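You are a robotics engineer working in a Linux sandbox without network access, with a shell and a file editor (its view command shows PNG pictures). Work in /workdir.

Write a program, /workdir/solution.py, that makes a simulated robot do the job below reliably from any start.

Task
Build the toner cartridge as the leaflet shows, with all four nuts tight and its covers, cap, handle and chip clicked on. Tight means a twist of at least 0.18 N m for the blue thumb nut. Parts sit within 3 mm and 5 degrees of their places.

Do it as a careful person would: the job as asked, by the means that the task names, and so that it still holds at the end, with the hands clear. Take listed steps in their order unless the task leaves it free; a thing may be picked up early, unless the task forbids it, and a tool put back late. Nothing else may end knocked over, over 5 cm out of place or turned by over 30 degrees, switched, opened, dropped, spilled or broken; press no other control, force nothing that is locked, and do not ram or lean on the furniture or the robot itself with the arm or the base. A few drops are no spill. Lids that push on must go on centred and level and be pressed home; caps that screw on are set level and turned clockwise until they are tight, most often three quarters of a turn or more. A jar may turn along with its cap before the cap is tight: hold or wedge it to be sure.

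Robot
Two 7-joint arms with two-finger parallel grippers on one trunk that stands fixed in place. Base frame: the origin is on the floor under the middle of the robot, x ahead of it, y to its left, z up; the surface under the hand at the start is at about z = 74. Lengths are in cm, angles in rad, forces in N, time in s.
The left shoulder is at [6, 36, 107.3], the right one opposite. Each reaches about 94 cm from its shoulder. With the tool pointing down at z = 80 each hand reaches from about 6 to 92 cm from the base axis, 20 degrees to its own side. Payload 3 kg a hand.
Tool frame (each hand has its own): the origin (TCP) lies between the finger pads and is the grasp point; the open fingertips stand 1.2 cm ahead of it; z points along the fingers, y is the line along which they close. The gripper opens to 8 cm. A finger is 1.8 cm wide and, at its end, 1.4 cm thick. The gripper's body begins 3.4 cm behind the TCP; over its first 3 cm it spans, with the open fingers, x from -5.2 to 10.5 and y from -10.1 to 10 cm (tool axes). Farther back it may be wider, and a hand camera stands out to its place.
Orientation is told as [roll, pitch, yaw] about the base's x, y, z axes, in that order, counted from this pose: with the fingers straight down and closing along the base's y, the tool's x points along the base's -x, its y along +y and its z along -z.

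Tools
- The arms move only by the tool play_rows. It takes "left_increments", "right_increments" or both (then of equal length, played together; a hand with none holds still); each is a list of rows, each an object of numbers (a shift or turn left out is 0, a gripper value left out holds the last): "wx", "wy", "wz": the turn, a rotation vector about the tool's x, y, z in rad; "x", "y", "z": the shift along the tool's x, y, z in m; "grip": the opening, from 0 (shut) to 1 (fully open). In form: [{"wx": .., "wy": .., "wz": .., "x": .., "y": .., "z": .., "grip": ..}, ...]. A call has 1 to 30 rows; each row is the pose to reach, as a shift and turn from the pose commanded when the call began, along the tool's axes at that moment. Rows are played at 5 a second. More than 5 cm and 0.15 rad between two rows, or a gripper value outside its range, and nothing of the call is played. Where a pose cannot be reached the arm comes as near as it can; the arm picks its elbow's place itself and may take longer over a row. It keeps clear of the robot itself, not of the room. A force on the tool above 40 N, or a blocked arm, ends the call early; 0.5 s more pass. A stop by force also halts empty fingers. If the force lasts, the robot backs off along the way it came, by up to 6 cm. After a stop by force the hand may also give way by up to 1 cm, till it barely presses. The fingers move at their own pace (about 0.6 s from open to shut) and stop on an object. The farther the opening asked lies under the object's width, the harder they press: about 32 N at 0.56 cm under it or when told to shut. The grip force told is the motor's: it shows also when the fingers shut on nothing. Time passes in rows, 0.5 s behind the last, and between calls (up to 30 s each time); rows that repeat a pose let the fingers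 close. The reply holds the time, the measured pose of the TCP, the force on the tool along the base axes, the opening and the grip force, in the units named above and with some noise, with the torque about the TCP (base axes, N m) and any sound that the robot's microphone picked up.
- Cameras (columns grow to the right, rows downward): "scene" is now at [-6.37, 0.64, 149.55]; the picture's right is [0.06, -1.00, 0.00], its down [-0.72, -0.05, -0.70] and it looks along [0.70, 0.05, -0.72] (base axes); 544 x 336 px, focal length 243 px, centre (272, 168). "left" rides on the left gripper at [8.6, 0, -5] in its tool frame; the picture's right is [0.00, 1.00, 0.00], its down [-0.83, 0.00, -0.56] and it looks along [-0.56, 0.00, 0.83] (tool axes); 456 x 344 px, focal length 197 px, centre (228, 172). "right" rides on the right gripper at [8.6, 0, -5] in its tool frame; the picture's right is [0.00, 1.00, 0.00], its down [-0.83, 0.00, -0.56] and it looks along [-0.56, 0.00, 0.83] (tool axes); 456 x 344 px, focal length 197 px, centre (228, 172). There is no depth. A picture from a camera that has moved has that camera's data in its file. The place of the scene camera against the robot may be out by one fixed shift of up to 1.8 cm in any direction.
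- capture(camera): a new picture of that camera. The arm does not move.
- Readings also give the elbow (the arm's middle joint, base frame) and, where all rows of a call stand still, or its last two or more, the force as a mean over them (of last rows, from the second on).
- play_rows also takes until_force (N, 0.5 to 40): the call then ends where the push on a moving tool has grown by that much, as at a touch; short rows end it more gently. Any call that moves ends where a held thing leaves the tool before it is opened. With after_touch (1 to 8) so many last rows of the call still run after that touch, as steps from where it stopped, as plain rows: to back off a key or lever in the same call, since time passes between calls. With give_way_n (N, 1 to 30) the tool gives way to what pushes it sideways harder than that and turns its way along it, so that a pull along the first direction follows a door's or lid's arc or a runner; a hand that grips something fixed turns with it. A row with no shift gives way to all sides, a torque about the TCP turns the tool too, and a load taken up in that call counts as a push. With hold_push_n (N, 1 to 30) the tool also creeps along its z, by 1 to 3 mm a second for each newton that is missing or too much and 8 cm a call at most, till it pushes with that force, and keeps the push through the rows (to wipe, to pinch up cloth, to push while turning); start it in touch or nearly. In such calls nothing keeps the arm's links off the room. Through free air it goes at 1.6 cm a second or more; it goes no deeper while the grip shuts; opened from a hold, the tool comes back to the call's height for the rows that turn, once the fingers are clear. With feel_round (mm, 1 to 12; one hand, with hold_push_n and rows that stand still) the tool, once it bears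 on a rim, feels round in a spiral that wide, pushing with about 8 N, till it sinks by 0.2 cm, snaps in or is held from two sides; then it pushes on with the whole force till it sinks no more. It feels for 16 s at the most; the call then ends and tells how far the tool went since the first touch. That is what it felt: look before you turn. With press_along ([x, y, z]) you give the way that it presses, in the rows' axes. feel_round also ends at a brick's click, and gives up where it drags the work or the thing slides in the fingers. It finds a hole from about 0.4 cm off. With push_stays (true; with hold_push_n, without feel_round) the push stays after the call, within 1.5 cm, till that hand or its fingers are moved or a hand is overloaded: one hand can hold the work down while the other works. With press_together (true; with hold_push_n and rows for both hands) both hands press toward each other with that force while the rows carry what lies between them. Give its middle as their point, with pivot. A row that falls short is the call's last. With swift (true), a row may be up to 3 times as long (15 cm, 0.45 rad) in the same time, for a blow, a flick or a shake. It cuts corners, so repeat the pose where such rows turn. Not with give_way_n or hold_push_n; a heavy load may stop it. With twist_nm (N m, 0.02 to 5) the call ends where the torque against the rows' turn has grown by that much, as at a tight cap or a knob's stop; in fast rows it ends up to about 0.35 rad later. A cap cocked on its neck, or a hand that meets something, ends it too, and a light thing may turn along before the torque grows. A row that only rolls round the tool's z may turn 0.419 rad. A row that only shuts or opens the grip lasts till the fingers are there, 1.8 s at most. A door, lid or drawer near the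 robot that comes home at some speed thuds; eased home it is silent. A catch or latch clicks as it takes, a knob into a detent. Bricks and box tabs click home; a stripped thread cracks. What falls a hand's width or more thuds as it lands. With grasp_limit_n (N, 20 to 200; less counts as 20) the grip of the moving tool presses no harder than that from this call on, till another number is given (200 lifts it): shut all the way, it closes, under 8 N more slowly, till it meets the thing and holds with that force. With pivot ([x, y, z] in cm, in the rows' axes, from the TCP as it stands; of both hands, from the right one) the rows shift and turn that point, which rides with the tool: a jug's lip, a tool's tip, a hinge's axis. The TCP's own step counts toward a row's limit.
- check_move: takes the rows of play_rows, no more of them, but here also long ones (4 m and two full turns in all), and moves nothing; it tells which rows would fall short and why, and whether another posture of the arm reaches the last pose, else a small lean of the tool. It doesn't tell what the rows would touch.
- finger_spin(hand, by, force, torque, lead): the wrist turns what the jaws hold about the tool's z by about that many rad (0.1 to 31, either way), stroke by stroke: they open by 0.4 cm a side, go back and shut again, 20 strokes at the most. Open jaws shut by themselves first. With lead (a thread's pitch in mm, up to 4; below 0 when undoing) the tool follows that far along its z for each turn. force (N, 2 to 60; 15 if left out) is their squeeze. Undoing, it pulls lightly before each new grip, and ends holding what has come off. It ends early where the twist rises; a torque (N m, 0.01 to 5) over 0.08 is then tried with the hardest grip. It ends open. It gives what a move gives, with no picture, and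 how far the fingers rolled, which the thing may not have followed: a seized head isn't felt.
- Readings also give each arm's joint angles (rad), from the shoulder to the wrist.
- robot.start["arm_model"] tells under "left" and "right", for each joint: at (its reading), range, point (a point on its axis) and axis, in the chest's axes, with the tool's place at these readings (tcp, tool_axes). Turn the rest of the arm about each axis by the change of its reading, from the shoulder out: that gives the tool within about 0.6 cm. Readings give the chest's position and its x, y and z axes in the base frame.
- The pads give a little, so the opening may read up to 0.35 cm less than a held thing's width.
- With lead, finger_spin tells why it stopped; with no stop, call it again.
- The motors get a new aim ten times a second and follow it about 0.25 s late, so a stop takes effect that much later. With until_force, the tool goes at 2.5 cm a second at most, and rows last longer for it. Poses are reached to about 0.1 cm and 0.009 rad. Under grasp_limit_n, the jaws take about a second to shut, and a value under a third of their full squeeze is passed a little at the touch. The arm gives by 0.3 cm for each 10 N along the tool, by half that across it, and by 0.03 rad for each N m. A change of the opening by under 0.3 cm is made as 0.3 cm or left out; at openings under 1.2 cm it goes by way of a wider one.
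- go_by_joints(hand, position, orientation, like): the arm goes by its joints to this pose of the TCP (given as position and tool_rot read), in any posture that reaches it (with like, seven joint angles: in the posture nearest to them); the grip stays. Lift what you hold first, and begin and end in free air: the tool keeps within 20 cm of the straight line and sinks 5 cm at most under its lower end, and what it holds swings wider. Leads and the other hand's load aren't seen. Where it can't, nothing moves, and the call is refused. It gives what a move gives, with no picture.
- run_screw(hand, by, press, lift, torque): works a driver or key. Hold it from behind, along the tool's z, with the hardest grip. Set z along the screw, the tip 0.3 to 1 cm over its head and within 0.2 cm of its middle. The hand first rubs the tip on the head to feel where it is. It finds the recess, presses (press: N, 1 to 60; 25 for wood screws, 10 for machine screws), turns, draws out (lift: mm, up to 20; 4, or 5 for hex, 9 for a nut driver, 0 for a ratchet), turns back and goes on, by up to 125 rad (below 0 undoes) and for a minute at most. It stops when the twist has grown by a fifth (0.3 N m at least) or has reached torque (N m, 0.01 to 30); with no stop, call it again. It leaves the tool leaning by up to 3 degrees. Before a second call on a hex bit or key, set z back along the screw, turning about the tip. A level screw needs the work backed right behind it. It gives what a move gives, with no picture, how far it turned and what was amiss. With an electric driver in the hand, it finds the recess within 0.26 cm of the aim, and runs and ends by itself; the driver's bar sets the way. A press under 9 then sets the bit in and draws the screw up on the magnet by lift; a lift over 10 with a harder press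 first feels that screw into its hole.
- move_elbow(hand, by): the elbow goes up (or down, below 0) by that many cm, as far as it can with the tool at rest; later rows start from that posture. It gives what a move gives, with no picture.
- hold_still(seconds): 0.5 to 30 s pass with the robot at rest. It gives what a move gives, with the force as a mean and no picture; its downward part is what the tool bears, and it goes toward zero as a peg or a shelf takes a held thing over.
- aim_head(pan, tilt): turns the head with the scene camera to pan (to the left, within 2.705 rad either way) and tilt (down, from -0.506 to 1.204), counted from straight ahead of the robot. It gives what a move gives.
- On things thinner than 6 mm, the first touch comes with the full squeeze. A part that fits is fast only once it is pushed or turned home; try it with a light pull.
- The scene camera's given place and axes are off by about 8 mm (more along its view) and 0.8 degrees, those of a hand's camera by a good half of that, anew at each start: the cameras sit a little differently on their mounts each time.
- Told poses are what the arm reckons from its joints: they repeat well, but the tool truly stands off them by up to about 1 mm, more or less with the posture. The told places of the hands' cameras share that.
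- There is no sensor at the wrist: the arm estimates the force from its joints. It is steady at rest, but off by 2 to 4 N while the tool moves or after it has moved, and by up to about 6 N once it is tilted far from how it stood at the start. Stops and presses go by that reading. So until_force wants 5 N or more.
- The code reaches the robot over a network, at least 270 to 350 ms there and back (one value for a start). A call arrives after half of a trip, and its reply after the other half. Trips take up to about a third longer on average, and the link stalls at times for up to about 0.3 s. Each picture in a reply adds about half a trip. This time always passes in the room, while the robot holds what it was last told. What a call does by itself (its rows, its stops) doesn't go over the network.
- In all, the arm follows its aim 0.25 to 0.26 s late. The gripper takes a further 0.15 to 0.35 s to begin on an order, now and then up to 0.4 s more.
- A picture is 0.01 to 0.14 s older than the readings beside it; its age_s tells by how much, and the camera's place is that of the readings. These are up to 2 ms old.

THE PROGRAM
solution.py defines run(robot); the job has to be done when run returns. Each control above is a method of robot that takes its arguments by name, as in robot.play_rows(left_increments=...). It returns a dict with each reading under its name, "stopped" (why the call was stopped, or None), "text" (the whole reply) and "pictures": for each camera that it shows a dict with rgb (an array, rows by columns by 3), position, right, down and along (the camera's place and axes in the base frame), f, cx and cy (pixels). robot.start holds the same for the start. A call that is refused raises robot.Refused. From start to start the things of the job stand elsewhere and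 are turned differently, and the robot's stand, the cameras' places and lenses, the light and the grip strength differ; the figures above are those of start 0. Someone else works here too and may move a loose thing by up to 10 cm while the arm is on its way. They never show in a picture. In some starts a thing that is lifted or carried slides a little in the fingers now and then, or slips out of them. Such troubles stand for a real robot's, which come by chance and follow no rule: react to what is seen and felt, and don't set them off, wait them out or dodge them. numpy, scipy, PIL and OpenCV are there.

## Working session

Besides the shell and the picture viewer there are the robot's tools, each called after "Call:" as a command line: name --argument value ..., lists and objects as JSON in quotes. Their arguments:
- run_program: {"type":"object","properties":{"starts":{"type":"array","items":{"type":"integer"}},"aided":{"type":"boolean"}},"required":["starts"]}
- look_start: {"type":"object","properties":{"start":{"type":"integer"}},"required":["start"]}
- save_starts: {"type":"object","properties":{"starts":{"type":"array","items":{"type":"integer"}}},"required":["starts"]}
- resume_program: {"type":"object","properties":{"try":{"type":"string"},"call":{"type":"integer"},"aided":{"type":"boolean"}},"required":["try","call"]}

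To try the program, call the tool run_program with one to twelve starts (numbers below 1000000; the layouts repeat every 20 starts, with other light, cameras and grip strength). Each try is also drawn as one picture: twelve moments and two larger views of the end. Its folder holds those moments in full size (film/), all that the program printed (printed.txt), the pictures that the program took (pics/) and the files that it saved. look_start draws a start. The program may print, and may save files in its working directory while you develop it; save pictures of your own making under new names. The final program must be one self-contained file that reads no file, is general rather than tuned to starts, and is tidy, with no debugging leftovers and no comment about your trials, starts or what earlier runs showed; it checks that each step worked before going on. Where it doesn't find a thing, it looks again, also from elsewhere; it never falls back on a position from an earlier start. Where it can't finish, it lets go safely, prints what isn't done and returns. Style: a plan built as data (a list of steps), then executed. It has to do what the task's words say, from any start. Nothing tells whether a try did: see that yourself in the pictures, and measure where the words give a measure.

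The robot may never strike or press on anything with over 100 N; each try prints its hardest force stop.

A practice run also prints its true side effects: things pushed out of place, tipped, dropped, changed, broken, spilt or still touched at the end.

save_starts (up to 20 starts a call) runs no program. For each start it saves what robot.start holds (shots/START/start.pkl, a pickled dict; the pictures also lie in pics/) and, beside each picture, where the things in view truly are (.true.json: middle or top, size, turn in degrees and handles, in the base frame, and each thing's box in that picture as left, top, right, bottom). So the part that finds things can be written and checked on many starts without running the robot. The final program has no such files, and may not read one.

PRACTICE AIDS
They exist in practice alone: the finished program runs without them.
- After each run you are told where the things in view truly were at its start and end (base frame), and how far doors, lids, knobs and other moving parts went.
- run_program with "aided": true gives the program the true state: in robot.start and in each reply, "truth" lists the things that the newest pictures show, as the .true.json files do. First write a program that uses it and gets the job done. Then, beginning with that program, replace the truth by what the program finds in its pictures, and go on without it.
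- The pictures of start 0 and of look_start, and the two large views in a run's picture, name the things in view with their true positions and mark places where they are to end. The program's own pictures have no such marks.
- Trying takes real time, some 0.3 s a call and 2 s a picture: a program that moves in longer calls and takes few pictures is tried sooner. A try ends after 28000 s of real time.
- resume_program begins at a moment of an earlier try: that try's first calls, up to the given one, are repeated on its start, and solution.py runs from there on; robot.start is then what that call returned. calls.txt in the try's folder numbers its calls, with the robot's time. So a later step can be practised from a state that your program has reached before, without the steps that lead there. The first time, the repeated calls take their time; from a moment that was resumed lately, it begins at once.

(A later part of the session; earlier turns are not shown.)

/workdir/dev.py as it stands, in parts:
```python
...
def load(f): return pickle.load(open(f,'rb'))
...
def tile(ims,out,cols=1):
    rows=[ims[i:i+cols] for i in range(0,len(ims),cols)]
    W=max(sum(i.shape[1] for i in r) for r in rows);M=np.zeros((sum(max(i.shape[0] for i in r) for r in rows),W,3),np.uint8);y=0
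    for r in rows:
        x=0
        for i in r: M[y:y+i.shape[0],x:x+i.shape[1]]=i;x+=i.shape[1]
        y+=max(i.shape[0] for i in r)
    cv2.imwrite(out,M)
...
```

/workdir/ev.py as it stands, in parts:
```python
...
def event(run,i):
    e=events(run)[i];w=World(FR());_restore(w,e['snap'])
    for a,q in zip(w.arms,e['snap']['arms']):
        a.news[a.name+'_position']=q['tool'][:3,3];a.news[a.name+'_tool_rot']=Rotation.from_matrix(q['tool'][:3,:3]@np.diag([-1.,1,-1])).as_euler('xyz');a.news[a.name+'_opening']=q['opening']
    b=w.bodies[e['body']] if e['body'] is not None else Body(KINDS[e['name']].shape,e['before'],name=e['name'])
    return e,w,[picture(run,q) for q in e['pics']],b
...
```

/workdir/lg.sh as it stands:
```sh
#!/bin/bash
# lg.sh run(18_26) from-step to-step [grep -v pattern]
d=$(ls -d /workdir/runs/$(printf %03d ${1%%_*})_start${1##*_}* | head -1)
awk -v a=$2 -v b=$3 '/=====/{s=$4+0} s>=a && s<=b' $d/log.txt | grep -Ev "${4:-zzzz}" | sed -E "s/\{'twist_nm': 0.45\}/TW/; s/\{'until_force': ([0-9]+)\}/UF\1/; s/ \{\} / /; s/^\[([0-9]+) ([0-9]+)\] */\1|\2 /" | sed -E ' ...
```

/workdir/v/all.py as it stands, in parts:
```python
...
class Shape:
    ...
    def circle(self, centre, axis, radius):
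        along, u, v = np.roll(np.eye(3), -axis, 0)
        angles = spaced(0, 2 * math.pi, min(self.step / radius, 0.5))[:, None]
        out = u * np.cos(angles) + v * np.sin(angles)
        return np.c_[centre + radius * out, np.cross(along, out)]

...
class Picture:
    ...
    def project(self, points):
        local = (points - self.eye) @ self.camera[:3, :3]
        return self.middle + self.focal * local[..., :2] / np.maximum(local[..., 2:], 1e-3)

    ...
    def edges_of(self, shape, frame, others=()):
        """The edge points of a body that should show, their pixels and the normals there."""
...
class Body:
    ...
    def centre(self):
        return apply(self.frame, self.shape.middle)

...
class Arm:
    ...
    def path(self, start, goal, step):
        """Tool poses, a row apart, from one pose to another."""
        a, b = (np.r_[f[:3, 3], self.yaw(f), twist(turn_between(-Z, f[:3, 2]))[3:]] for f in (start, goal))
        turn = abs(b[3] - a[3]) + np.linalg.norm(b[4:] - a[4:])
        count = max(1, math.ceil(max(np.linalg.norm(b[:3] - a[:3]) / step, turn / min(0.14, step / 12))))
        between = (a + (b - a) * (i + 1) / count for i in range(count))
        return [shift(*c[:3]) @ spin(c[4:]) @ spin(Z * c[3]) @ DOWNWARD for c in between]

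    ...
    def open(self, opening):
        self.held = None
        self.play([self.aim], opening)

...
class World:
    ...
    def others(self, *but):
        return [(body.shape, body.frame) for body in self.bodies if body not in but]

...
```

```bash
cd /workdir && sed -i "s/| cut -c1-\${W:-190}/| sed -E \"s\/'press_along': \\\\[[^]]*\\\\]\/\/; s\/'hold_push_n': \/HP\/; s\/; the commanded pose is now the measured one\/\/\" | grep -v ' TEXT ' | cut -c1-\${W:-190}/" lg.sh; W=170 ./lg.sh 21_43 19 22 "is_on| \. . at.*F \[[^]]*,[0-9]\.[0-9]\]"
```

```text
180|373 ===== 19 click on the drum guard (wall 1145 cpu 41)
180|373 route right seat=True c1.90 w5.94 lean[.2,.2] tool[67.0,-23.34,77.25] to[76.78,4.87,77.64] 
186|385 refind #58 guard True 0.94/1.31 d[.01,.01,-.02][0,0,-.002] at[67.01,-23.28,76.38] err[.01,.02,-.12] 
186|385 route right seat=True c1.73 w5.94 lean[.2,.2] tool[67.01,-23.33,77.23] to[76.78,4.87,77.64] 
189|392 . r UF8 at [67.03,-23.32,77.25] F [-.9,-.1,.5] M [-.22,.03,.23] op 7.36 0.0   
190|394 take op 5.93 f 37.4 
192|398 hold #59 guard  0.83/0.77 d[.01,.02,.02][.006,-.004,-.001] at[76.92,5.02,81.87] err[.12,-.08,-.13] 
192|398 track #60 housing True 0.91/0.26 d[.07,-.03,-.01][-.003,-.001,.003] at[70.85,4.95,76.86] err[.24,-.05,-.04] 
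195|402 hold #61 guard  0.88/0.86 d[0,-.01,0][.004,0,-.001] at[76.94,5.06,79.34] slant0.01 err[.04,-.04,-.06] 
195|402 track #62 housing True 0.89/0.03 d[-.02,.05,.02][.002,0,.001] at[70.83,4.99,76.89] err[.22,-.01,-.01] 
198|407 . r UF7 at [76.97,5.1,79.93] F [.8,-.7,.8] M [.08,-.16,.17] op 5.93 37.6 STOP r3 force  
199|417 . r {HP8,,'feel_round': 4} at [76.7,5.23,79.36] F [-1.6,-.9,2.5] M [-.17,-.31,.41] op 5.93 37.8 STOP r6 it sank and bears again,or is held from two sides  
200|417 hold #63 guard  0.82/0.76 d[0,.01,.08][.019,0,0] at[76.73,5.23,78.59] slant0.01 err[.03,-.07,-.11] 
200|417 put_on True rel[-.32,-.1,.08] 
201|419 . r at [76.72,5.22,79.35] F [-2.5,-1.9,5.2] M [-.22,-.2,.35] op 5.93 37.6   
202|420 . r at [76.73,5.24,79.35] F [-3.8,-2.6,8.0] M [-.25,-.16,.32] op 5.93 38.1   
203|421 . r at [76.77,5.29,79.36] F [-2.0,-2.8,11.8] M [-.3,-.08,.35] op 5.93 37.9   
204|422 . r at [76.77,5.3,79.35] F [-4.1,-4.2,14.4] M [-.23,-.06,.44] op 5.93 38.0   
205|424 . r at [76.78,5.31,79.35] F [-5.9,-5.4,17.6] M [-.3,-.05,.37] op 5.93 38.5   
206|425 . r at [76.82,5.34,79.34] F [-5.0,-4.4,20.9] M [-.36,-.1,.37] op 5.93 37.7   
207|426 . r at [76.82,5.31,79.27] F [-7.4,-6.1,23.7] M [-.27,-.06,.43] op 5.93 38.4  snap 
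208|427 . r at [76.9,5.32,79.25] F [-8.3,-6.5,27.0] M [-.23,-.1,.4] op 5.93 38.2   
209|429 . r at [76.89,5.32,79.26] F [-.9,-1.1,.5] M [-.07,-.26,.41] op 5.93 37.9   
209|429 push True 
215|436 refind #64 housing True 0.67/0.90 d[.12,.4,0][-.002,-.002,.013] at[70.96,5.38,76.89] err[.05,-.02,-.01] 
215|436 refind #65 guard True 0.84/1.30 d[-.43,-.01,.05][0,0,.009] at[76.83,5.33,78.57] err[-.07,-.07,-.03] 
215|436 ===== 20 click on the chip (wall 1313 cpu 44)
215|436 route right seat=False c3.97 w2.58 lean[.26,.91] tool[48.7,13.36,75.97] to[54.58,-20.31,74.81] 
219|442 refind #66 chip True 0.82/1.10 d[-.08,-.01,1.36][3.142,0,-.016] at[49.09,13.33,75.02] slant1.57 err 
219|442 route right seat=False c4.15 w2.58 lean[.65,.52] tool[49.38,13.37,76.05] to[51.71,19.32,74.71] 
221|448 . r UF8 at [49.38,13.44,76.08] F [-.1,-1.2,1.0] M [.01,-.09,.06] op 3.93 0.1   
222|450 take op 2.54 f 38.1 
224|454 hold #67 chip  0.82/1.10 d[0,0,0] at[51.89,19.43,77.39] slant0.40 err 
226|458 . r UF7 at [51.25,19.02,76.18] F [-1.3,-.4,1.0] M [-.22,-.22,.43] op 2.54 38.5   
228|460 set_down None 
228|460 route right seat=True c1.31 w2.58 lean[0,.0] tool[51.65,19.26,76.33] to[63.03,14.92,75.56] 
232|465 refind #68 chip True 0.77/0.82 d[-.08,-.6,1.4][.038,3.141,0] at[51.44,19.22,75.25] slant3.14 err 
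232|465 route right seat=False c3.32 w2.58 lean[.13,.92] tool[50.97,18.97,76.19] to[54.92,-15.02,75.82] 
235|472 . r UF8 at [51.02,18.95,76.16] F [.4,-1.0,1.5] M [.12,0,.25] op 3.94 0.0   
236|474 take op 2.53 f 38.4 
238|478 hold #69 chip  0.85/0.63 d[0,-.02,-.02][-.004,0,0] at[54.25,-15.24,77.37] slant2.09 err 
240|481 . r UF7 at [54.79,-15.03,76.36] F [-.6,-1.3,1.0] M [-.08,-.01,.13] op 2.53 38.6   
242|485 set_down None 
242|485 route right seat=False c3.78 w2.58 lean[.26,.91] tool[54.06,-15.26,76.14] to[54.6,-15.21,74.81] 
246|490 refind #70 chip True 0.84/1.12 d[.01,-.07,1.09][0,3.135,0] at[54.69,-15.08,75.11] slant1.57 err 
246|490 route right seat=False c3.97 w2.58 lean[.79,.39] tool[55.09,-14.95,76.1] to[54.02,-15.21,74.81] 
249|498 . r UF8 at [55.12,-14.92,76.1] F [.2,-2.9,-.7] M [-.17,.01,-.04] op 4.03 0.0   
250|499 take op 2.54 f 38.4 
252|502 hold #71 chip  0.88/0.30 d[0,0,-.06][.001,0,0] at[54.31,-15.27,77.44] slant0.40 err 
254|506 . r UF7 at [53.59,-15.19,76.35] F [.3,-1.0,1.2] M [.15,.05,.3] op 2.54 38.0   
256|509 set_down None 
256|509 route right seat=True c1.38 w2.58 lean[0,.0] tool[53.89,-15.19,76.33] to[63.03,14.92,75.56] 
260|514 refind #72 chip True 0.80/0.86 d[.01,.36,1.37][3.142,.001,0] at[53.93,-15.18,75.22] slant3.14 err 
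260|514 route right seat=False c3.32 w2.58 lean[.13,.92] tool[53.41,-15.18,76.16] to[54.92,-15.02,75.82] 
263|521 . r UF8 at [53.43,-15.24,76.15] F [-1.3,-2.6,.8] M [.23,-.11,.28] op 3.94 0.1   
264|522 take op 2.53 f 37.7 
266|526 hold #73 chip  0.97/1.02 d[0,1.07,.6][.541,.002,.003] at[54.2,-15.22,76.62] slant1.55 err 
268|530 . r UF7 at [53.99,-15.28,77.26] F [-.6,-2.0,1.1] M [-.17,-.27,.01] op 2.53 37.8   
270|533 set_down None 
270|533 route right seat=False c3.93 w2.58 lean[.26,.91] tool[54.09,-15.25,76.1] to[54.28,-25.11,74.81] 
274|537 refind #74 chip True 0.79/0.87 d[.02,-.87,1.42][-1.571,0,0] at[53.68,-15.35,75.27] slant3.14 err 
274|537 route right seat=False c3.31 w2.58 lean[.13,.92] tool[53.18,-15.51,76.21] to[54.92,-15.02,75.82] 
277|544 . r UF8 at [53.18,-15.5,76.21] F [-1.4,-1.7,-.2] M [-.02,-.32,.2] op 4.03 0.0   
278|546 take op 2.53 f 38.4 
280|548 hold #75 chip  0.94/0.68 d[0,.03,-.02][.005,0,.0] at[54.32,-15.15,77.48] slant2.09 err 
282|552 . r UF7 at [54.81,-15.03,76.38] F [.4,-2.5,.8] M [.06,-.11,-.04] op 2.53 37.5   
284|556 set_down None 
284|556 route right seat=False c3.88 w2.58 lean[.26,.91] tool[54.06,-15.26,76.11] to[54.58,-20.31,74.81] 
288|561 refind #76 chip True 0.87/1.12 d[0,.12,1.02][.001,3.14,.002] at[54.74,-15.05,75.02] slant1.57 err 
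288|561 route right seat=False c4.48 w2.58 lean[.26,.91] tool[54.99,-14.97,75.99] to[54.6,-15.21,74.81] 
293|574 . r UF8 at [55.05,-15.03,75.99] F [.8,-2.2,0] M [.16,.06,.15] op 4.03 0.0   
294|576 take op 2.54 f 37.9 
297|585 hold #77 chip  0.82/0.79 d[.01,.48,-.74][.255,-.003,.005] at[54.4,-15.17,76.62] slant0.15 err 
299|589 . r UF7 at [54.71,-15.25,77.08] F [.2,-1.6,.4] M [-.09,-.02,.23] op 2.54 38.1   
301|592 set_down None 
301|592 route right seat=True c1.39 w2.58 lean[0,.0] tool[53.94,-15.23,76.3] to[63.03,14.92,75.56] 
305|597 refind #78 chip True 0.75/1.02 d[.02,.03,.5][.006,-2.219,-2.219] at[53.57,-15.21,75.07] slant1.57 err 
305|597 route right seat=False c4.13 w2.58 lean[.26,.91] tool[53.31,-15.21,76.03] to[54.6,-15.21,74.81] 
307|602 . r UF8 at [53.39,-15.18,76.05] F [1.0,-.6,.2] M [-.14,-.01,.2] op 3.94 0.1   
308|604 take op 2.54 f 38.0 
310|607 hold #79 chip  0.81/0.86 d[0,.6,-.9][.241,.009,.003] at[54.29,-15.21,76.47] slant0.16 err 
312|612 . r UF7 at [54.78,-15.18,77.22] F [-.9,-2.1,-.3] M [-.04,-.12,.06] op 2.54 37.9   
314|615 set_down None 
314|615 route right seat=True c1.38 w2.58 lean[0,.0] tool[53.94,-15.16,76.32] to[63.03,14.92,75.56] 
318|620 refind #80 chip True 0.77/0.98 d[-.04,.09,.51][-1.571,0,0] at[53.51,-15.2,75.09] slant1.57 err 
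318|620 route right seat=False c4.08 w2.58 lean[.26,.91] tool[53.25,-15.2,76.05] to[54.6,-15.21,74.81] 
321|627 . r UF8 at [53.32,-15.24,76.05] F [-1.4,-.6,-1.3] M [-.25,-.18,.32] op 3.94 0.0   
322|628 take op 2.54 f 38.0 
324|631 hold #81 chip  0.73/0.88 d[.03,.71,-.94][.252,-.015,.002] at[54.26,-15.2,76.37] slant0.15 err 
326|636 . r UF7 at [54.79,-15.24,77.36] F [.4,-.7,1.7] M [-.13,.03,.26] op 2.54 37.7   
328|639 set_down None 
328|639 route right seat=True c1.38 w2.58 lean[0,.0] tool[53.91,-15.24,76.36] to[63.03,14.92,75.56] 
332|644 refind #82 chip True 0.74/1.01 d[-.03,.08,.48][.005,2.219,2.219] at[53.49,-15.26,75.1] slant1.57 err 
332|644 route right seat=False c4.02 w2.58 lean[.26,.91] tool[53.23,-15.26,76.06] to[54.6,-15.21,74.81] 
335|651 . r UF8 at [53.23,-15.26,76.05] F [-.9,-1.9,-.4] M [-.07,-.22,.4] op 3.94 0.1   
336|652 take op 2.54 f 37.9 
338|655 hold #83 chip  0.82/0.62 d[0,-.6,-.84][-.24,-.009,.001] at[54.23,-15.23,76.6] slant0.16 err 
340|660 . r UF7 at [54.76,-15.18,77.17] F [1.3,-.7,1.2] M [-.13,.11,0] op 2.54 38.0   
342|663 set_down None 
342|663 STOP the chip is not home
342|663 ===== 21 click on the handle (wall 1646 cpu 68)
342|663 route right seat=False c3.11 w7.16 lean[.39,.92] tool[51.18,3.8,76.25] to[67.17,-20.65,74.79] 
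346|670 refind #84 handle True 0.73/1.15 d[.04,.12,.01][.004,0,-3.142] at[51.08,4.09,75.29] slant1.57 err 
346|670 route right seat=False c2.82 w7.16 lean[.52,.92] tool[51.29,3.69,76.36] to[51.91,5.22,74.59] 
349|678 . r UF8 at [51.29,3.67,76.38] F [-.5,-.5,.1] M [-.2,-.17,.38] op 8.0 0.1   
350|680 take op 7.15 f 37.9 
352|684 hold #85 handle  0.90/1.11 d[0,-.76,-.82][-.104,-.001,.009] at[52.26,4.63,77.07] slant0.02 err 
354|688 . r UF7 at [51.32,6.26,77.61] F [1.9,-1.6,.6] M [.14,.16,.09] op 7.12 36.9   
356|691 set_down None 
356|691 route right seat=True c0.67 w7.16 lean[0,.0] tool[52.0,5.07,76.63] to[66.47,5.39,78.05] 
360|696 refind #86 handle True 0.74/1.12 d[.01,.64,-.05][0,.0,3.141] at[51.68,5.63,75.79] err 
360|696 route right seat=True c0.71 w7.16 lean[0,.0] tool[51.68,5.63,76.59] to[66.47,5.39,78.05] 
362|701 . r UF8 at [51.69,5.66,76.62] F [-.1,-.5,.1] M [-.09,-.15,.21] op 8.0 0.1   
363|702 take op 7.15 f 38.1 
365|707 hold #87 handle  0.55/0.70 d[0,.0,.05][-.005,.001,-.001] at[66.6,5.56,83.05] err[.1,-.04,-.25] 
365|707 track #88 housing True 0.71/0.68 d[-.01,-.04,-.05][.001,-.001,-.004] at[70.95,5.34,76.84] err[.04,-.06,-.06] 
367|710 hold #89 handle  0.61/0.79 d[0,.03,.01][-.005,-.001,0] at[66.6,5.55,80.38] err[.1,-.05,-.22] 
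367|710 track #90 housing True 0.72/0.58 d[-.03,.05,-.02][-.001,-.001,.001] at[70.92,5.39,76.82] err[.01,-.01,-.08] 
370|715 . r UF7 at [66.51,5.6,80.73] F [-.1,-.1,.5] M [-.01,-.26,.1] op 7.15 38.1 STOP r4 force  
371|719 . r {HP8,,'feel_round': 4} at [66.51,5.25,80.15] F [-.2,-.7,1.7] M [-.06,-.08,.12] op 7.15 37.4 STOP r6 it sank and bears again,or is held from two sides  
371|719 put_on True rel[.17,.1,.14] 
372|721 . r at [66.51,5.28,80.14] F [-2.2,-2.0,6.3] M [-.06,-.02,.17] op 7.15 38.2   
373|722 . r at [66.52,5.28,80.13] F [-3.9,-3.3,10.0] M [-.06,.02,.2] op 7.15 38.1   
374|723 . r at [66.57,5.32,80.14] F [-4.3,-4.0,13.0] M [-.1,.03,.2] op 7.15 37.8   
375|724 . r at [66.62,5.36,80.13] F [-4.4,-3.1,17.4] M [-.14,.12,.16] op 7.15 38.1   
376|726 . r at [66.61,5.37,80.11] F [-6.0,-4.2,20.9] M [-.17,.15,.17] op 7.15 38.6   
377|727 . r at [66.62,5.38,80.1] F [-8.0,-5.8,26.2] M [-.19,.16,.16] op 7.15 37.9   
378|728 . r at [66.69,5.39,80.02] F [-7.1,-6.8,28.4] M [-.28,.3,.24] op 7.15 37.9  snap 
379|729 . r at [66.7,5.39,80.02] F [-8.4,-7.8,32.5] M [-.3,.28,.23] op 7.15 38.0   
380|730 . r at [66.71,5.4,80.02] F [1.0,-1.0,.6] M [-.14,.07,.26] op 7.15 38.0   
380|730 push True 
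386|737 refind #91 housing True 0.67/0.88 d[.26,.05,.02][.002,.003,-.004] at[71.18,5.43,76.85] err[.07,-.07,-.05] 
386|737 refind #92 handle True 0.72/1.11 d[-.06,.28,-.02][.002,.007,3.133] at[66.7,5.47,79.21] err[.1,-.03,-.19] 
386|737 ===== 22 click on the cap (wall 1821 cpu 76)
386|737 route right seat=True c1.06 w2.58 lean[0,.0] tool[52.57,-3.86,76.14] to[66.63,-3.33,78.01] 
390|744 refind #93 cap True 0.88/1.46 d[-2.17,5.14,.09][0,0,2.221] at[56.34,.25,75.23] err[.04,-.05,-.07] cpu1.5
390|744 route right seat=True c0.97 w2.58 lean[0,.0] tool[56.34,.25,76.23] to[66.63,-3.33,78.01] 
392|750 . r UF8 at [56.35,.27,76.23] F [-.2,-.9,.8] M [-.08,-.08,.28] op 3.95 0.1   
393|751 take op 2.48 f 38.5 
395|753 hold #94 cap  0.81/0.95 d[0,.0,0][.005,0,.0] at[66.78,-3.16,82.36] slant0.01 err[-.02,-.06,-.14] 
395|753 track #95 housing True 0.72/0.39 d[-.07,.02,.02][-.001,.001,-.002] at[71.12,5.46,77.29] err[.01,-.04,-.03] 
397|756 hold #96 cap  0.91/1.02 d[0,-.02,.02][.012,0,0] at[66.64,-3.17,79.85] slant0.01 err[-.06,-.07,-.05] 
397|756 track #97 housing True 0.76/0.38 d[-.02,.02,0][.001,-.001,.002] at[71.09,5.48,77.3] err[-.02,-.02,-.03] 
399|760 . r UF7 at [66.75,-3.09,80.43] F [.2,-2.0,1.3] M [.22,-.1,.18] op 2.48 37.8 STOP r4 force  
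400|765 . r {HP8,,'feel_round': 4} at [66.41,-3.15,79.76] F [.7,-.8,1.1] M [.01,-.08,.08] op 2.48 38.0 STOP r6 it sank and bears again,or is held from two sides  
400|765 put_on True rel[-.18,.14,.15] 
401|766 . r at [66.42,-3.15,79.73] F [-1.2,-1.7,5.9] M [-.01,-.06,.08] op 2.48 38.2   
402|767 . r at [66.44,-3.15,79.71] F [-3.0,-2.8,9.7] M [-.01,-.02,.07] op 2.48 38.1   
403|768 . r at [66.47,-3.17,79.64] F [-3.6,-3.3,12.6] M [-.15,-.05,.07] op 2.48 38.2  snap 
404|770 . r at [66.47,-3.16,79.62] F [-3.6,-3.7,17.4] M [-.17,-.02,.08] op 2.48 38.2   
405|771 . r at [66.48,-3.15,79.63] F [1.3,-.3,1.7] M [-.14,-.08,.07] op 2.48 37.8   
405|771 push True 
411|778 refind #98 housing True 0.69/0.89 d[-.02,.12,-.03][-.003,0,-.004] at[71.08,5.6,77.26] err[.07,-.1,-.06] 
411|778 refind #99 cap True 0.75/1.48 d[-.04,.14,0][0,.001,-.162] at[66.5,-3.15,78.63] err[0,-.05,-.17] 
```

```bash
cd /workdir && cat > v/cr.py <<'E'
# raw crops of events: python3 v/cr.py cols half RUN ev...
import sys;sys.path.insert(0,'/workdir')
from ev import *
a=sys.argv[1:];cols=int(a[0]);half=float(a[1]);ims=[];S=int(os.environ.get('S',240))
for x in a[2:]:
    if '_' in x: run=x;continue
    e,w,ps,b=event(run,int(x));b.frame=e.get('after',b.frame)
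    for p in ps:
        c=p.project(b.centre[None])[0];r=half*p.focal/np.linalg.norm(b.centre-p.eye);s=S/2/r
        M=np.array([[s,0,S/2-s*c[0]+(s-1)/2],[0,s,S/2-s*c[1]+(s-1)/2]])
        im=cv2.warpAffine((255*(p.rgb/255)**.8).astype(np.uint8)[:,:,::-1],M,(S,S),flags=cv2.INTER_CUBIC)
        if not os.environ.get('RAW'):
            pts,px,n=p.edges_of(b.shape,b.frame,w.others(b))
            for q in px: cv2.circle(im,tuple(((q-c)*s+S/2).round().astype(int).tolist()),1,(0,0,255),-1)
        im=np.ascontiguousarray(im[::-1,::-1]);cv2.putText(im,f'{x}',(3,14),0,.5,(0,0,0),2);cv2.putText(im,f'{x}',(3,14),0,.5,(255,255,255),1);ims.append(im)
tile(ims,'v/e.png',cols)
E
python3 v/cr.py 6 2.4 21_43 66 67 69 68 70 71 73 72 74 76 78 77 79 80
```

```text
(no output)
```

View /workdir/v/e.png

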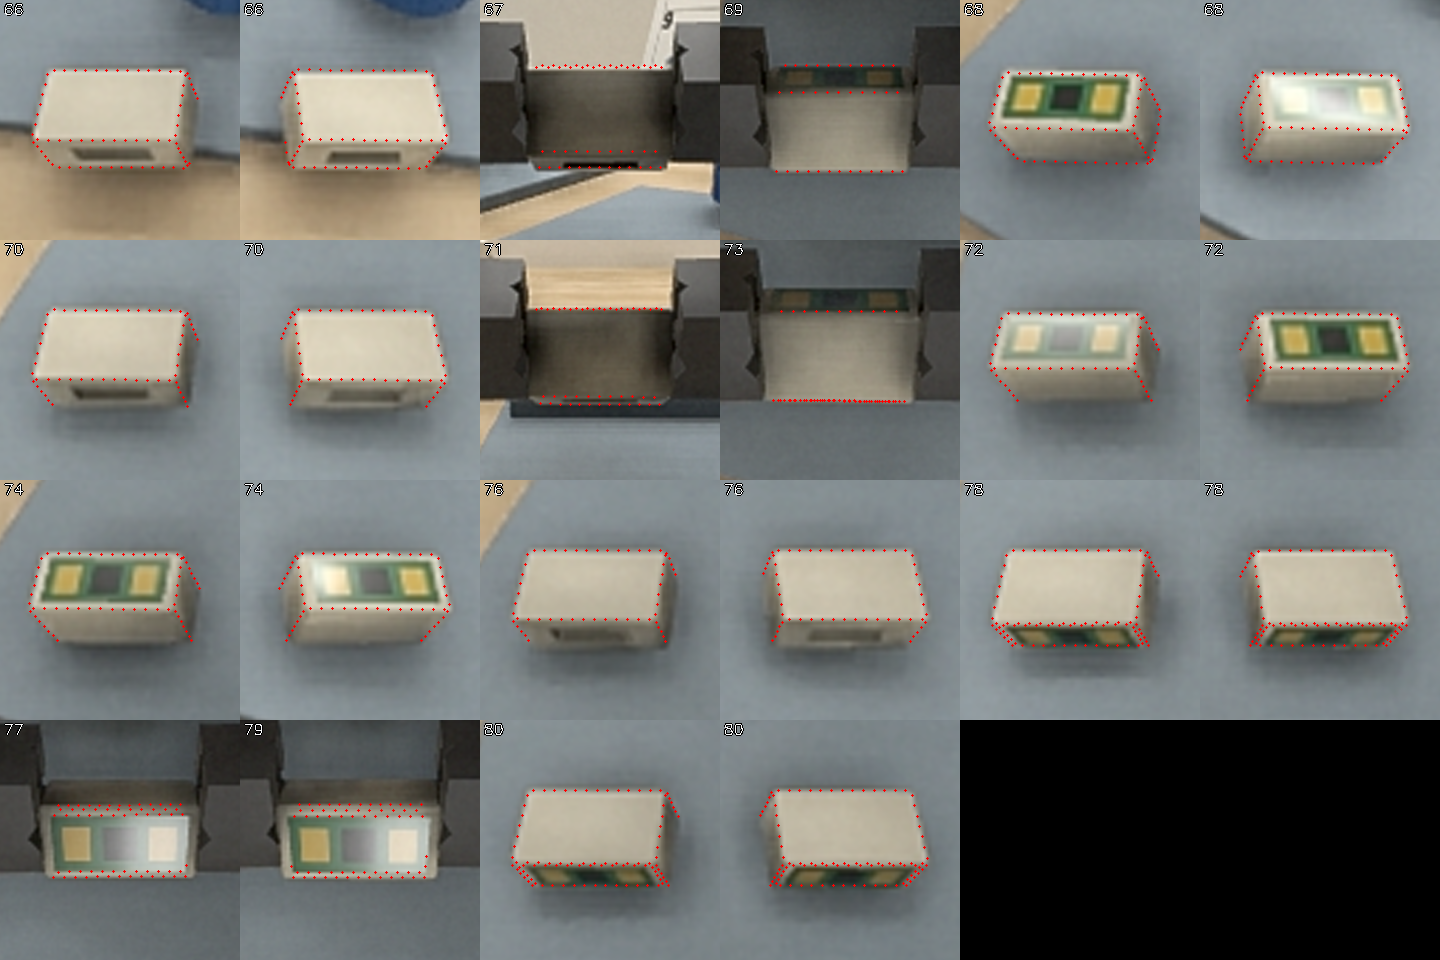

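```bash
cd /workdir && W=175 ./lg.sh 21_46 15 21 "is_on| \. . at.*F \[[^]]*,[0-9]\.[0-9]\]|TW at.*38.[0-9]   $" | head -90
```

```text
154|272 ===== 15 tighten nut 1 (wall 487 cpu 39)
155|278 stance left seat=False c0.41 w-1.4 lean[0] tool[72.97,17.44,80.23] to[72.15,3.99,73.85] 
157|281 track #53 housing True 0.71/0.81 d[.14,.05,.18][.006,0,-.002] at[71.52,3.98,77.19] err[.2,-.02,.08] 
159|286 . l UF7 at [73.19,17.48,79.83] F [.8,.8,3.8] M [.16,.13,.06] op 0.0 28.8   
160|288 . l {HP15,,'push_stays': True} at [73.2,17.48,79.83] F [-2.9,2.6,14.6] M [.15,.26,.03] op 0.0 29.1   
160|288 hold_down None 
163|296 track #54 housing True 0.71/0.59 d[-.03,.03,-.07][-.002,.002,-.002] at[71.49,4.02,77.12] err[.17,.02,.01] 
166|301 . r UF8 at [70.44,-2.34,80.12] F [.8,-1.8,1.1] M [.2,.13,-.12] op 3.77 0.0   
169|316 . r TW at [70.54,-2.32,80.19] F [1.0,-1.1,1.7] M [.03,.2,.02] op 2.46 37.0   
170|324 . r TW at [70.49,-2.38,80.15] F [1.2,-4.0,1.8] M [.25,.2,.12] op 2.51 37.1   
171|331 . r TW at [70.56,-2.38,80.13] F [1.6,-1.9,.5] M [-.02,.18,.09] op 2.46 37.2   
172|339 . r TW at [70.57,-2.4,80.14] F [1.4,-4.5,0] M [.21,.18,.03] op 2.49 36.7   
173|345 . r TW at [70.97,-3.49,80.14] F [.8,0,1.2] M [.02,.14,.03] op 3.29 0.1 STOP r23 the force on the tool passed its limit at 40 N (the readings are from after the stop)  
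176|353 . r {'hand': 'right','by': 6,'force': 60,'torque': 0.25,'lead': 1.0} at [70.45,-2.25,80.13] F [-.4,-1.2,.6] M [.21,-.02,.14] op 0.0 28.4 the jaws are shut,and hold not
176|353 screw_down True 
179|356 track #55 housing False 0.71/0.59 d[0,0,0] at[71.49,4.02,77.12] err[-1.93,-2.78,.01] 
179|356 height_on_stud 0.0 
179|356 ===== 19 click on the drum guard (wall 815 cpu 40)
179|356 route right seat=True c1.95 w5.94 lean[.2,.2] tool[64.87,-25.17,77.32] to[77.46,4.53,77.66] 
185|369 refind #56 guard True 0.94/1.35 d[.04,-.01,-.01] at[64.91,-25.13,76.46] err[.01,-.03,-.04] 
185|369 route right seat=True c1.78 w5.94 lean[.2,.2] tool[64.91,-25.18,77.31] to[77.46,4.53,77.66] 
189|377 . r UF8 at [64.9,-25.21,77.32] F [1.4,-.8,1.0] M [.07,.19,.19] op 7.29 0.0   
190|379 take op 5.94 f 36.8 
192|384 hold #57 guard  0.82/0.81 d[0,.04,-.03][.008,0,0] at[77.47,4.54,81.83] err[-.03,.04,-.07] 
192|384 track #58 housing False 0.71/0.59 d[0,0,0] at[71.48,4.02,76.91] err[-1.93,-2.78,.01] 
194|386 refind #59 housing True 0.73/0.25 d[2.18,2.71,-.01][-.001,-.004,.109] at[73.43,6.82,76.89] err[.02,.02,-.01] 
194|386 oversee  cpu1.5
195|390 q [.593,1.346,-.173,.471,.161,1.25,.367]
195|390 . r at [76.53,6.57,85.33] F [.3,-1.3,-2.1] M [.12,.06,0] op 5.94 37.2   [('right hand out of reach,approached as far as the arm can','row 4 (row 4: the arm is stretche
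195|390 go TROUBLE the right arm did not get there (fell short)
195|390 travel TROUBLE the right arm did not get there (fell short)
195|390 put_on TROUBLE the right arm did not get there (fell short)
197|394 hold #60 guard  0.81/0.81 d[0,.02,0][-.007,.001,0] at[64.83,-25.07,78.52] slant0.01 err[.03,.03,-.08] 
199|398 . r UF7 at [64.97,-25.25,77.51] F [1.2,-1.4,-.2] M [.09,.06,.01] op 5.94 37.3   
201|402 set_down None 
201|402 route right seat=True c2.48 w5.94 lean[.4,.4] tool[64.97,-25.16,77.53] to[79.31,7.98,77.66] 
205|406 refind #61 guard True 0.92/1.32 d[-.02,-.02,-.14][0,0,.001] at[64.95,-25.13,76.44] err[-.05,-.03,-.06] 
205|406 route right seat=True c2.52 w5.94 lean[.4,.4] tool[64.95,-25.18,77.39] to[79.31,7.98,77.66] 
208|414 . r UF8 at [64.93,-25.17,77.36] F [1.9,-1.0,1.1] M [.05,.28,.17] op 7.34 0.0   
209|416 take op 5.94 f 36.8 
211|420 hold #62 guard  0.75/0.78 d[0,.02,.02][-.001,.001,-.002] at[79.31,8.0,81.91] err[.01,0,.01] 
211|420 track #63 housing True 0.69/0.28 d[.11,-.06,.02][.002,.005,-.003] at[73.57,6.78,76.92] slant0.01 err[.16,-.02,.02] 
213|423 hold #64 guard  0.76/0.83 d[0,.01,-.01][.004,0,-.001] at[79.44,7.95,79.27] slant0.01 err[.04,.05,-.03] 
213|423 track #65 housing True 0.79/0.08 d[.01,.01,.04][0,-.005,.004] at[73.56,6.79,76.95] err[.15,-.01,.05] 
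215|427 . r UF7 at [79.36,7.94,79.93] F [.4,-.8,.6] M [.23,.02,0] op 5.94 37.0 STOP r3 force  
216|444 . r {HP8,,'feel_round': 4} at [79.08,7.86,79.6] F [-1.3,-.1,6.3] M [.22,-.12,-.23] op 5.94 36.8   
217|444 hold #66 guard  0.75/0.84 d[0,.01,0][.002,0,0] at[79.17,7.88,78.68] slant0.01 err[-.03,-.02,-.02] 
217|444 put_on True rel[.02,-.27,.11] 
218|446 . r at [79.17,7.8,79.57] F [-4.1,-.5,11.9] M [-.03,-.03,.11] op 5.94 37.8   
219|448 . r at [79.18,7.81,79.56] F [-2.4,-.2,13.4] M [-.04,.08,.24] op 5.94 37.2   
220|449 . r at [79.22,7.83,79.56] F [-5.9,-2.3,17.3] M [-.01,0,.04] op 5.94 37.1   
221|451 . r at [79.23,7.85,79.55] F [-7.0,-3.4,20.3] M [.01,0,-.02] op 5.94 36.7   
222|452 . r at [79.19,7.87,79.46] F [-8.4,-5.5,23.9] M [.02,.06,.03] op 5.94 36.8  snap 
223|453 . r at [79.24,7.9,79.46] F [-9.7,-6.0,26.1] M [.01,.1,.03] op 5.94 37.1   
224|454 . r at [79.25,7.9,79.45] F [-4.6,-.7,7.2] M [.17,-.22,.03] op 5.94 37.3   
224|454 push True 
230|463 refind #67 housing True 0.64/0.64 d[-.05,-.25,-.07][-.002,-.002,.038] at[73.55,6.51,76.88] err[.04,.01,-.02] cpu2.0
230|463 refind #68 guard True 0.76/1.31 d[.08,-.22,.06][0,-.003,.04] at[79.23,7.83,78.64] err[-.07,-.07,.04] 
230|463 ===== 20 click on the chip (wall 1094 cpu 47)
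230|463 route right seat=False c3.72 w2.58 lean[.26,.91] tool[50.37,11.31,76.15] to[52.45,-17.1,74.84] 
234|471 refind #69 chip True 0.72/0.98 d[.08,.05,-.02][0,-.019,0] at[50.57,11.51,75.13] slant1.57 err 
234|471 route right seat=False c3.73 w2.58 lean[.26,.91] tool[50.36,11.37,76.1] to[52.26,14.38,74.72] 
236|477 . r UF8 at [50.38,11.37,76.04] F [.2,-1.8,-1.0] M [.22,-.08,.04] op 3.93 0.0   
237|479 take op 2.53 f 36.8 
239|484 hold #70 chip  0.72/0.65 d[.02,-.06,-.49][.056,-.002,-.003] at[52.06,14.51,76.91] slant0.45 err 
241|488 . r UF7 at [52.58,14.18,76.43] F [3.5,-1.4,-.1] M [-.11,.45,.07] op 2.53 37.2   
243|491 set_down None 
243|491 route right seat=True c1.34 w2.58 lean[0,.0] tool[51.63,14.71,76.22] to[63.62,13.95,75.57] 
247|496 refind #71 chip True 0.65/0.79 d[.06,.34,.13][0,0,-3.125] at[52.24,14.3,75.36] err 
247|496 route right seat=True c1.35 w2.58 lean[0,.0] tool[51.89,14.49,76.36] to[63.62,13.95,75.57] 
250|503 . r UF8 at [51.89,14.48,76.4] F [.3,.2,.5] M [-.01,.17,.03] op 3.93 0.1   
251|505 take op 2.53 f 36.8 
253|508 hold #72 chip  0.65/0.79 d[0,.0,0] at[63.79,14.14,79.91] slant0.01 err 
253|508 track #73 housing True 0.63/0.38 d[0,.02,.14][-.003,-.001,.003] at[73.55,6.53,77.02] err[.04,.03,.12] 
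255|511 hold #74 chip  0.65/0.79 d[0,0,0] at[63.75,14.09,77.43] err 
255|511 track #75 housing True 0.62/0.16 d[-.18,-.08,.04][0,.0,-.006] at[73.39,6.41,77.05] err[-.12,-.09,.15] 
257|513 hold #76 chip  0.65/0.79 d[0,0,0] at[63.64,14.06,77.45] err 
257|513 track #77 housing True 0.65/0.18 d[-.01,-.01,.02][0,.0,0] at[73.38,6.4,77.08] err[-.13,-.11,.18] 
259|517 . r UF7 at [63.22,13.89,77.86] F [.5,-.4,3.2] M [.05,.16,0] op 2.53 37.0 STOP r4 force  
260|535 . r {HP8,,'feel_round': 4} at [63.33,13.75,77.63] F [2.2,-.1,6.1] M [.37,.13,.05] op 2.53 37.0   
260|535 put_on True rel[.07,.26,.27] 
261|536 . r at [63.33,13.75,77.6] F [-.2,-1.6,11.0] M [.34,.18,.06] op 2.53 36.9   
262|537 . r at [63.34,13.76,77.28] F [.6,-1.5,9.7] M [.37,.18,.11] op 2.53 36.9  snap 
263|538 . r at [63.34,13.76,77.28] F [-1.8,-3.1,13.9] M [.32,.18,.09] op 2.53 37.3   
264|540 . r at [63.34,13.76,77.28] F [1.8,-.2,6.8] M [.36,.17,.09] op 2.53 37.1   
264|540 push True 
270|548 refind #78 housing True 0.66/0.87 d[.25,-.1,-.23][.003,-.001,-.006] at[73.65,6.36,76.84] err[.04,-.04,-.06] 
270|548 refind #79 chip True 0.81/0.82 d[.06,.23,1.38][-.013,-3.14,.004] at[63.7,13.84,76.26] slant3.14 err 
270|548 route right seat=False c3.15 w2.58 lean[.13,.92] tool[63.19,13.73,77.2] to[57.22,-4.87,75.73] 
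272|555 . r UF8 at [63.2,13.74,77.23] F [1.2,-.6,.6] M [.15,.09,.1] op 3.93 0.0   
```

View /workdir/runs/021_start46/film.png

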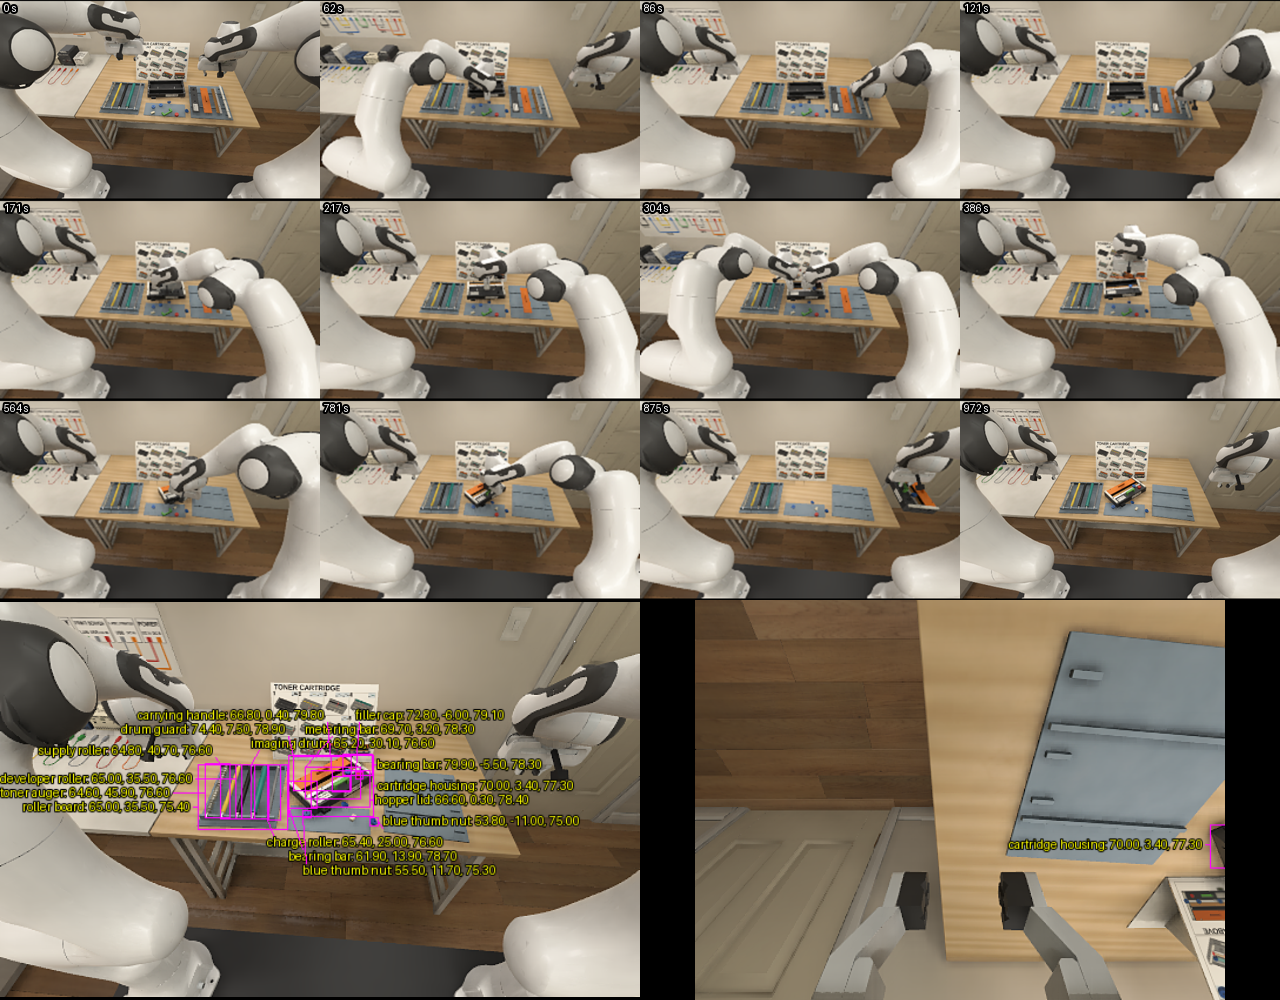

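```bash
cd /workdir && python3 -c "
import pickle
for r,a,b in (('46',159,178),('43',156,178)):
  for j in pickle.load(open(f'runs/021_start{r}/joints.pkl','rb')):
    if a<=j[0]<=b and j[0] not in (168,169,170): print(j)
"; grep -n "^\[17[3-6] " runs/021_start46/log.txt | cut -c1-420; for s in 53 57; do W=150 ./lg.sh 21_$s 15 15 | tail -9; done
```

```text
(159, 'left', [0.061, 0.836, 0.244, 1.569, -0.267, 0.77, -0.759], [73.19, 17.48, 79.83], [0.003, 0.003, -1.182])
(160, 'left', [0.061, 0.838, 0.246, 1.567, -0.267, 0.77, -0.761], [73.2, 17.48, 79.83], [0.002, 0.001, -1.182])
(161, 'right', [0.257, 0.543, 0.075, 1.831, -0.061, 0.773, -2.386], [67.28, -15.25, 87.62], [0.003, 0.002, 2.752])
(162, 'right', [0.295, 0.846, 0.244, 1.414, -0.232, 0.911, -3.108], [70.45, -2.3, 84.32], [0.002, -0.002, -2.571])
(164, 'right', [0.297, 0.887, 0.241, 1.403, -0.244, 0.883, -3.112], [70.54, -2.32, 82.19], [0.002, 0.0, -2.564])
(165, 'right', [0.298, 0.885, 0.243, 1.403, -0.244, 0.883, -3.11], [70.47, -2.21, 82.22], [0.002, 0.0, -2.564])
(166, 'right', [0.298, 0.922, 0.237, 1.396, -0.253, 0.855, -3.107], [70.44, -2.34, 80.12], [0.002, 0.0, -2.564])
(167, 'right', [0.298, 0.92, 0.237, 1.398, -0.253, 0.855, -3.107], [70.44, -2.34, 80.14], [0.002, 0.0, -2.564])
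(171, 'right', [0.166, 0.958, 0.414, 1.388, -0.433, 0.881, -3.018], [70.56, -2.38, 80.13], [-0.005, 0.004, -2.569])
(172, 'right', [0.171, 0.955, 0.407, 1.391, -0.426, 0.876, -3.025], [70.57, -2.4, 80.14], [-0.004, 0.007, -2.564])
(173, 'right', [0.421, 0.901, 0.058, 1.407, -0.065, 0.838, -1.285], [70.97, -3.49, 80.14], [0.0, 0.004, 1.784])
(174, 'right', [0.421, 0.901, 0.058, 1.407, -0.066, 0.838, -1.286], [70.95, -3.48, 80.11], [0.0, 0.004, 1.787])
(175, 'right', [0.182, 0.955, 0.398, 1.386, -0.424, 0.888, -3.019], [70.45, -2.26, 80.13], [0.003, -0.002, -2.566])
(176, 'right', [0.183, 0.955, 0.398, 1.386, -0.424, 0.887, -3.018], [70.45, -2.25, 80.13], [0.003, -0.002, -2.566])
(177, 'right', [0.183, 0.955, 0.398, 1.386, -0.424, 0.887, -3.018], [70.45, -2.25, 80.13], [0.003, -0.002, -2.566])
(178, 'right', [0.166, 0.885, 0.421, 1.407, -0.407, 0.939, -3.025], [70.43, -2.28, 84.14], [0.003, -0.002, -2.566])
(156, 'left', [0.11, 0.833, 0.171, 1.559, -0.188, 0.77, -0.922], [73.63, 18.38, 79.83], [0.0, 0.004, -1.283])
(157, 'left', [0.108, 0.834, 0.173, 1.557, -0.187, 0.768, -0.922], [73.63, 18.38, 79.82], [0.0, 0.002, -1.283])
(158, 'right', [0.159, 0.534, 0.202, 1.855, -0.152, 0.77, -2.327], [66.27, -14.27, 87.62], [0.006, 0.0, 2.77])
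(159, 'right', [0.236, 0.846, 0.349, 1.443, -0.337, 0.911, -3.056], [69.15, -1.1, 84.29], [0.005, -0.002, -2.543])
(161, 'right', [0.234, 0.883, 0.346, 1.442, -0.344, 0.874, -3.054], [69.14, -1.19, 82.06], [-0.003, 0.002, -2.545])
(162, 'right', [0.234, 0.881, 0.346, 1.445, -0.344, 0.874, -3.054], [69.09, -1.2, 82.14], [-0.003, 0.002, -2.546])
(163, 'right', [0.244, 0.918, 0.333, 1.431, -0.358, 0.853, -3.044], [69.07, -1.21, 80.09], [0.005, -0.002, -2.546])
(164, 'right', [0.244, 0.92, 0.333, 1.428, -0.358, 0.855, -3.044], [69.15, -1.2, 80.16], [0.005, -0.002, -2.546])
(165, 'right', [0.148, 0.956, 0.466, 1.414, -0.492, 0.895, -2.986], [69.18, -1.2, 80.21], [0.002, -0.005, -2.542])
(166, 'right', [0.155, 0.949, 0.454, 1.422, -0.485, 0.881, -2.981], [69.15, -1.21, 80.2], [0.004, 0.0, -2.547])
(167, 'right', [0.138, 0.956, 0.476, 1.421, -0.503, 0.887, -2.983], [69.11, -1.21, 80.16], [-0.002, 0.0, -2.539])
(171, 'right', [0.138, 0.955, 0.476, 1.424, -0.508, 0.883, -2.976], [69.08, -1.23, 80.13], [0.002, 0.002, -2.541])
(172, 'right', [0.134, 0.962, 0.483, 1.415, -0.511, 0.897, -2.971], [69.09, -1.21, 80.1], [0.0, -0.005, -2.547])
(173, 'right', [0.147, 0.953, 0.464, 1.421, -0.492, 0.888, -2.831], [69.03, -1.25, 80.1], [0.002, -0.005, -2.695])
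(174, 'right', [0.148, 0.955, 0.464, 1.417, -0.489, 0.892, -2.824], [69.11, -1.23, 80.12], [0.0, -0.005, -2.704])
(175, 'right', [0.129, 0.965, 0.49, 1.415, -0.515, 0.895, -2.965], [69.11, -1.19, 80.09], [-0.003, -0.003, -2.552])
(176, 'right', [0.126, 0.962, 0.492, 1.419, -0.517, 0.894, -2.972], [69.11, -1.2, 80.18], [-0.003, -0.002, -2.543])
(177, 'right', [0.134, 0.958, 0.48, 1.422, -0.51, 0.885, -2.897], [69.2, -1.23, 80.16], [0.0, 0.003, -2.622])
(178, 'right', [0.134, 0.956, 0.48, 1.424, -0.51, 0.881, -2.897], [69.15, -1.23, 80.13], [0.0, 0.003, -2.622])
133:[173 345]    . r {'twist_nm': 0.45} at [70.97, -3.49, 80.14] F [0.8, 0.0, 1.2] M [0.02, 0.14, 0.03] op 3.29 0.1 stopped in row 23 (left hand): the force on the tool passed its limit at 40 N (the readings are from after the stop); the commanded pose is now the measured one  
134:[176 353]    TEXT {'stopped': 'the jaws are shut, and hold nothing', 'clock': 352.8, 'stops so far': '1, the hardest at 40 N', 'fingers rolled': 0.0, 'strokes': 0}
135:[176 353]    . r {'hand': 'right', 'by': 6, 'force': 60, 'torque': 0.25, 'lead': 1.0} at [70.45, -2.25, 80.13] F [-0.4, -1.2, 0.6] M [0.21, -0.02, 0.14] op 0.0 28.4 the jaws are shut, and hold nothing  
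136:[176 353] screw_down True 
230|452 . r TW at [69.37,-1.21,80.03] F [-2.0,-.6,-.6] M [-.12,.17,0] op 2.5 28.8   
231|459 . r TW at [69.38,-1.2,80.06] F [1.0,.1,0] M [.04,.27,.12] op 2.47 29.3   
232|467 . r TW at [69.37,-1.19,80.02] F [1.8,1.3,0] M [-.23,.11,.06] op 2.51 28.8   
233|475 . r TW at [69.42,-1.17,80.07] F [2.2,3.5,.2] M [-.28,.07,-.1] op 2.47 28.7   
234|477 . r TW at [69.36,-1.23,80.02] F [4.7,2.5,-1.4] M [.04,.33,-.02] op 2.5 29.1 STOP r5 torque
238|496 . r {'hand': 'right','by': 6,'force': 60,'torque': 0.25,'lead': 1.0} at [69.3,-1.21,80.06] F [-1.9,1.1,-1.3] M [-.06,-.22,.1] op 3.86 0.0 the 
238|496 screw_down True 
241|500 track #77 housing True 0.64/0.48 d[.07,-.02,.09][.001,.004,-.024] at[71.81,4.75,77.12] err[.1,.05,.01] 
241|500 height_on_stud 0.0 
161|313 . r TW at [70.42,-4.5,80.11] F [.8,-1.4,-.4] M [-.09,.13,-.04] op 2.46 40.9   
162|320 . r TW at [70.39,-4.41,80.07] F [.8,1.1,-.7] M [-.21,.04,-.17] op 2.5 40.7   
163|328 . r TW at [70.35,-4.45,80.1] F [1.5,.7,-.4] M [.03,.1,-.07] op 2.5 41.0   
164|336 . r TW at [70.36,-4.43,80.1] F [.5,-.3,1.2] M [-.07,-.08,-.14] op 2.46 40.7   
165|339 . r TW at [70.32,-4.4,80.04] F [3.1,2.9,1.3] M [-.21,.3,-.17] op 2.46 40.9 STOP r11 torque
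170|363 . r {'hand': 'right','by': 6,'force': 60,'torque': 0.25,'lead': 1.0} at [70.26,-4.41,80.1] F [-.1,.8,.3] M [-.06,.01,-.23] op 3.86 0.0 the twi
170|363 screw_down True 
173|367 track #50 housing True 0.59/0.57 d[.04,-.07,.09][0,-.001,-.011] at[71.88,1.74,77.11] err[.17,-.06,0] 
173|367 height_on_stud 0.0 
```

View /workdir/runs/021_start46/film/06.png

```text
The path /workdir/runs/021_start46/film/06.png does not exist. Please provide a valid path.
```

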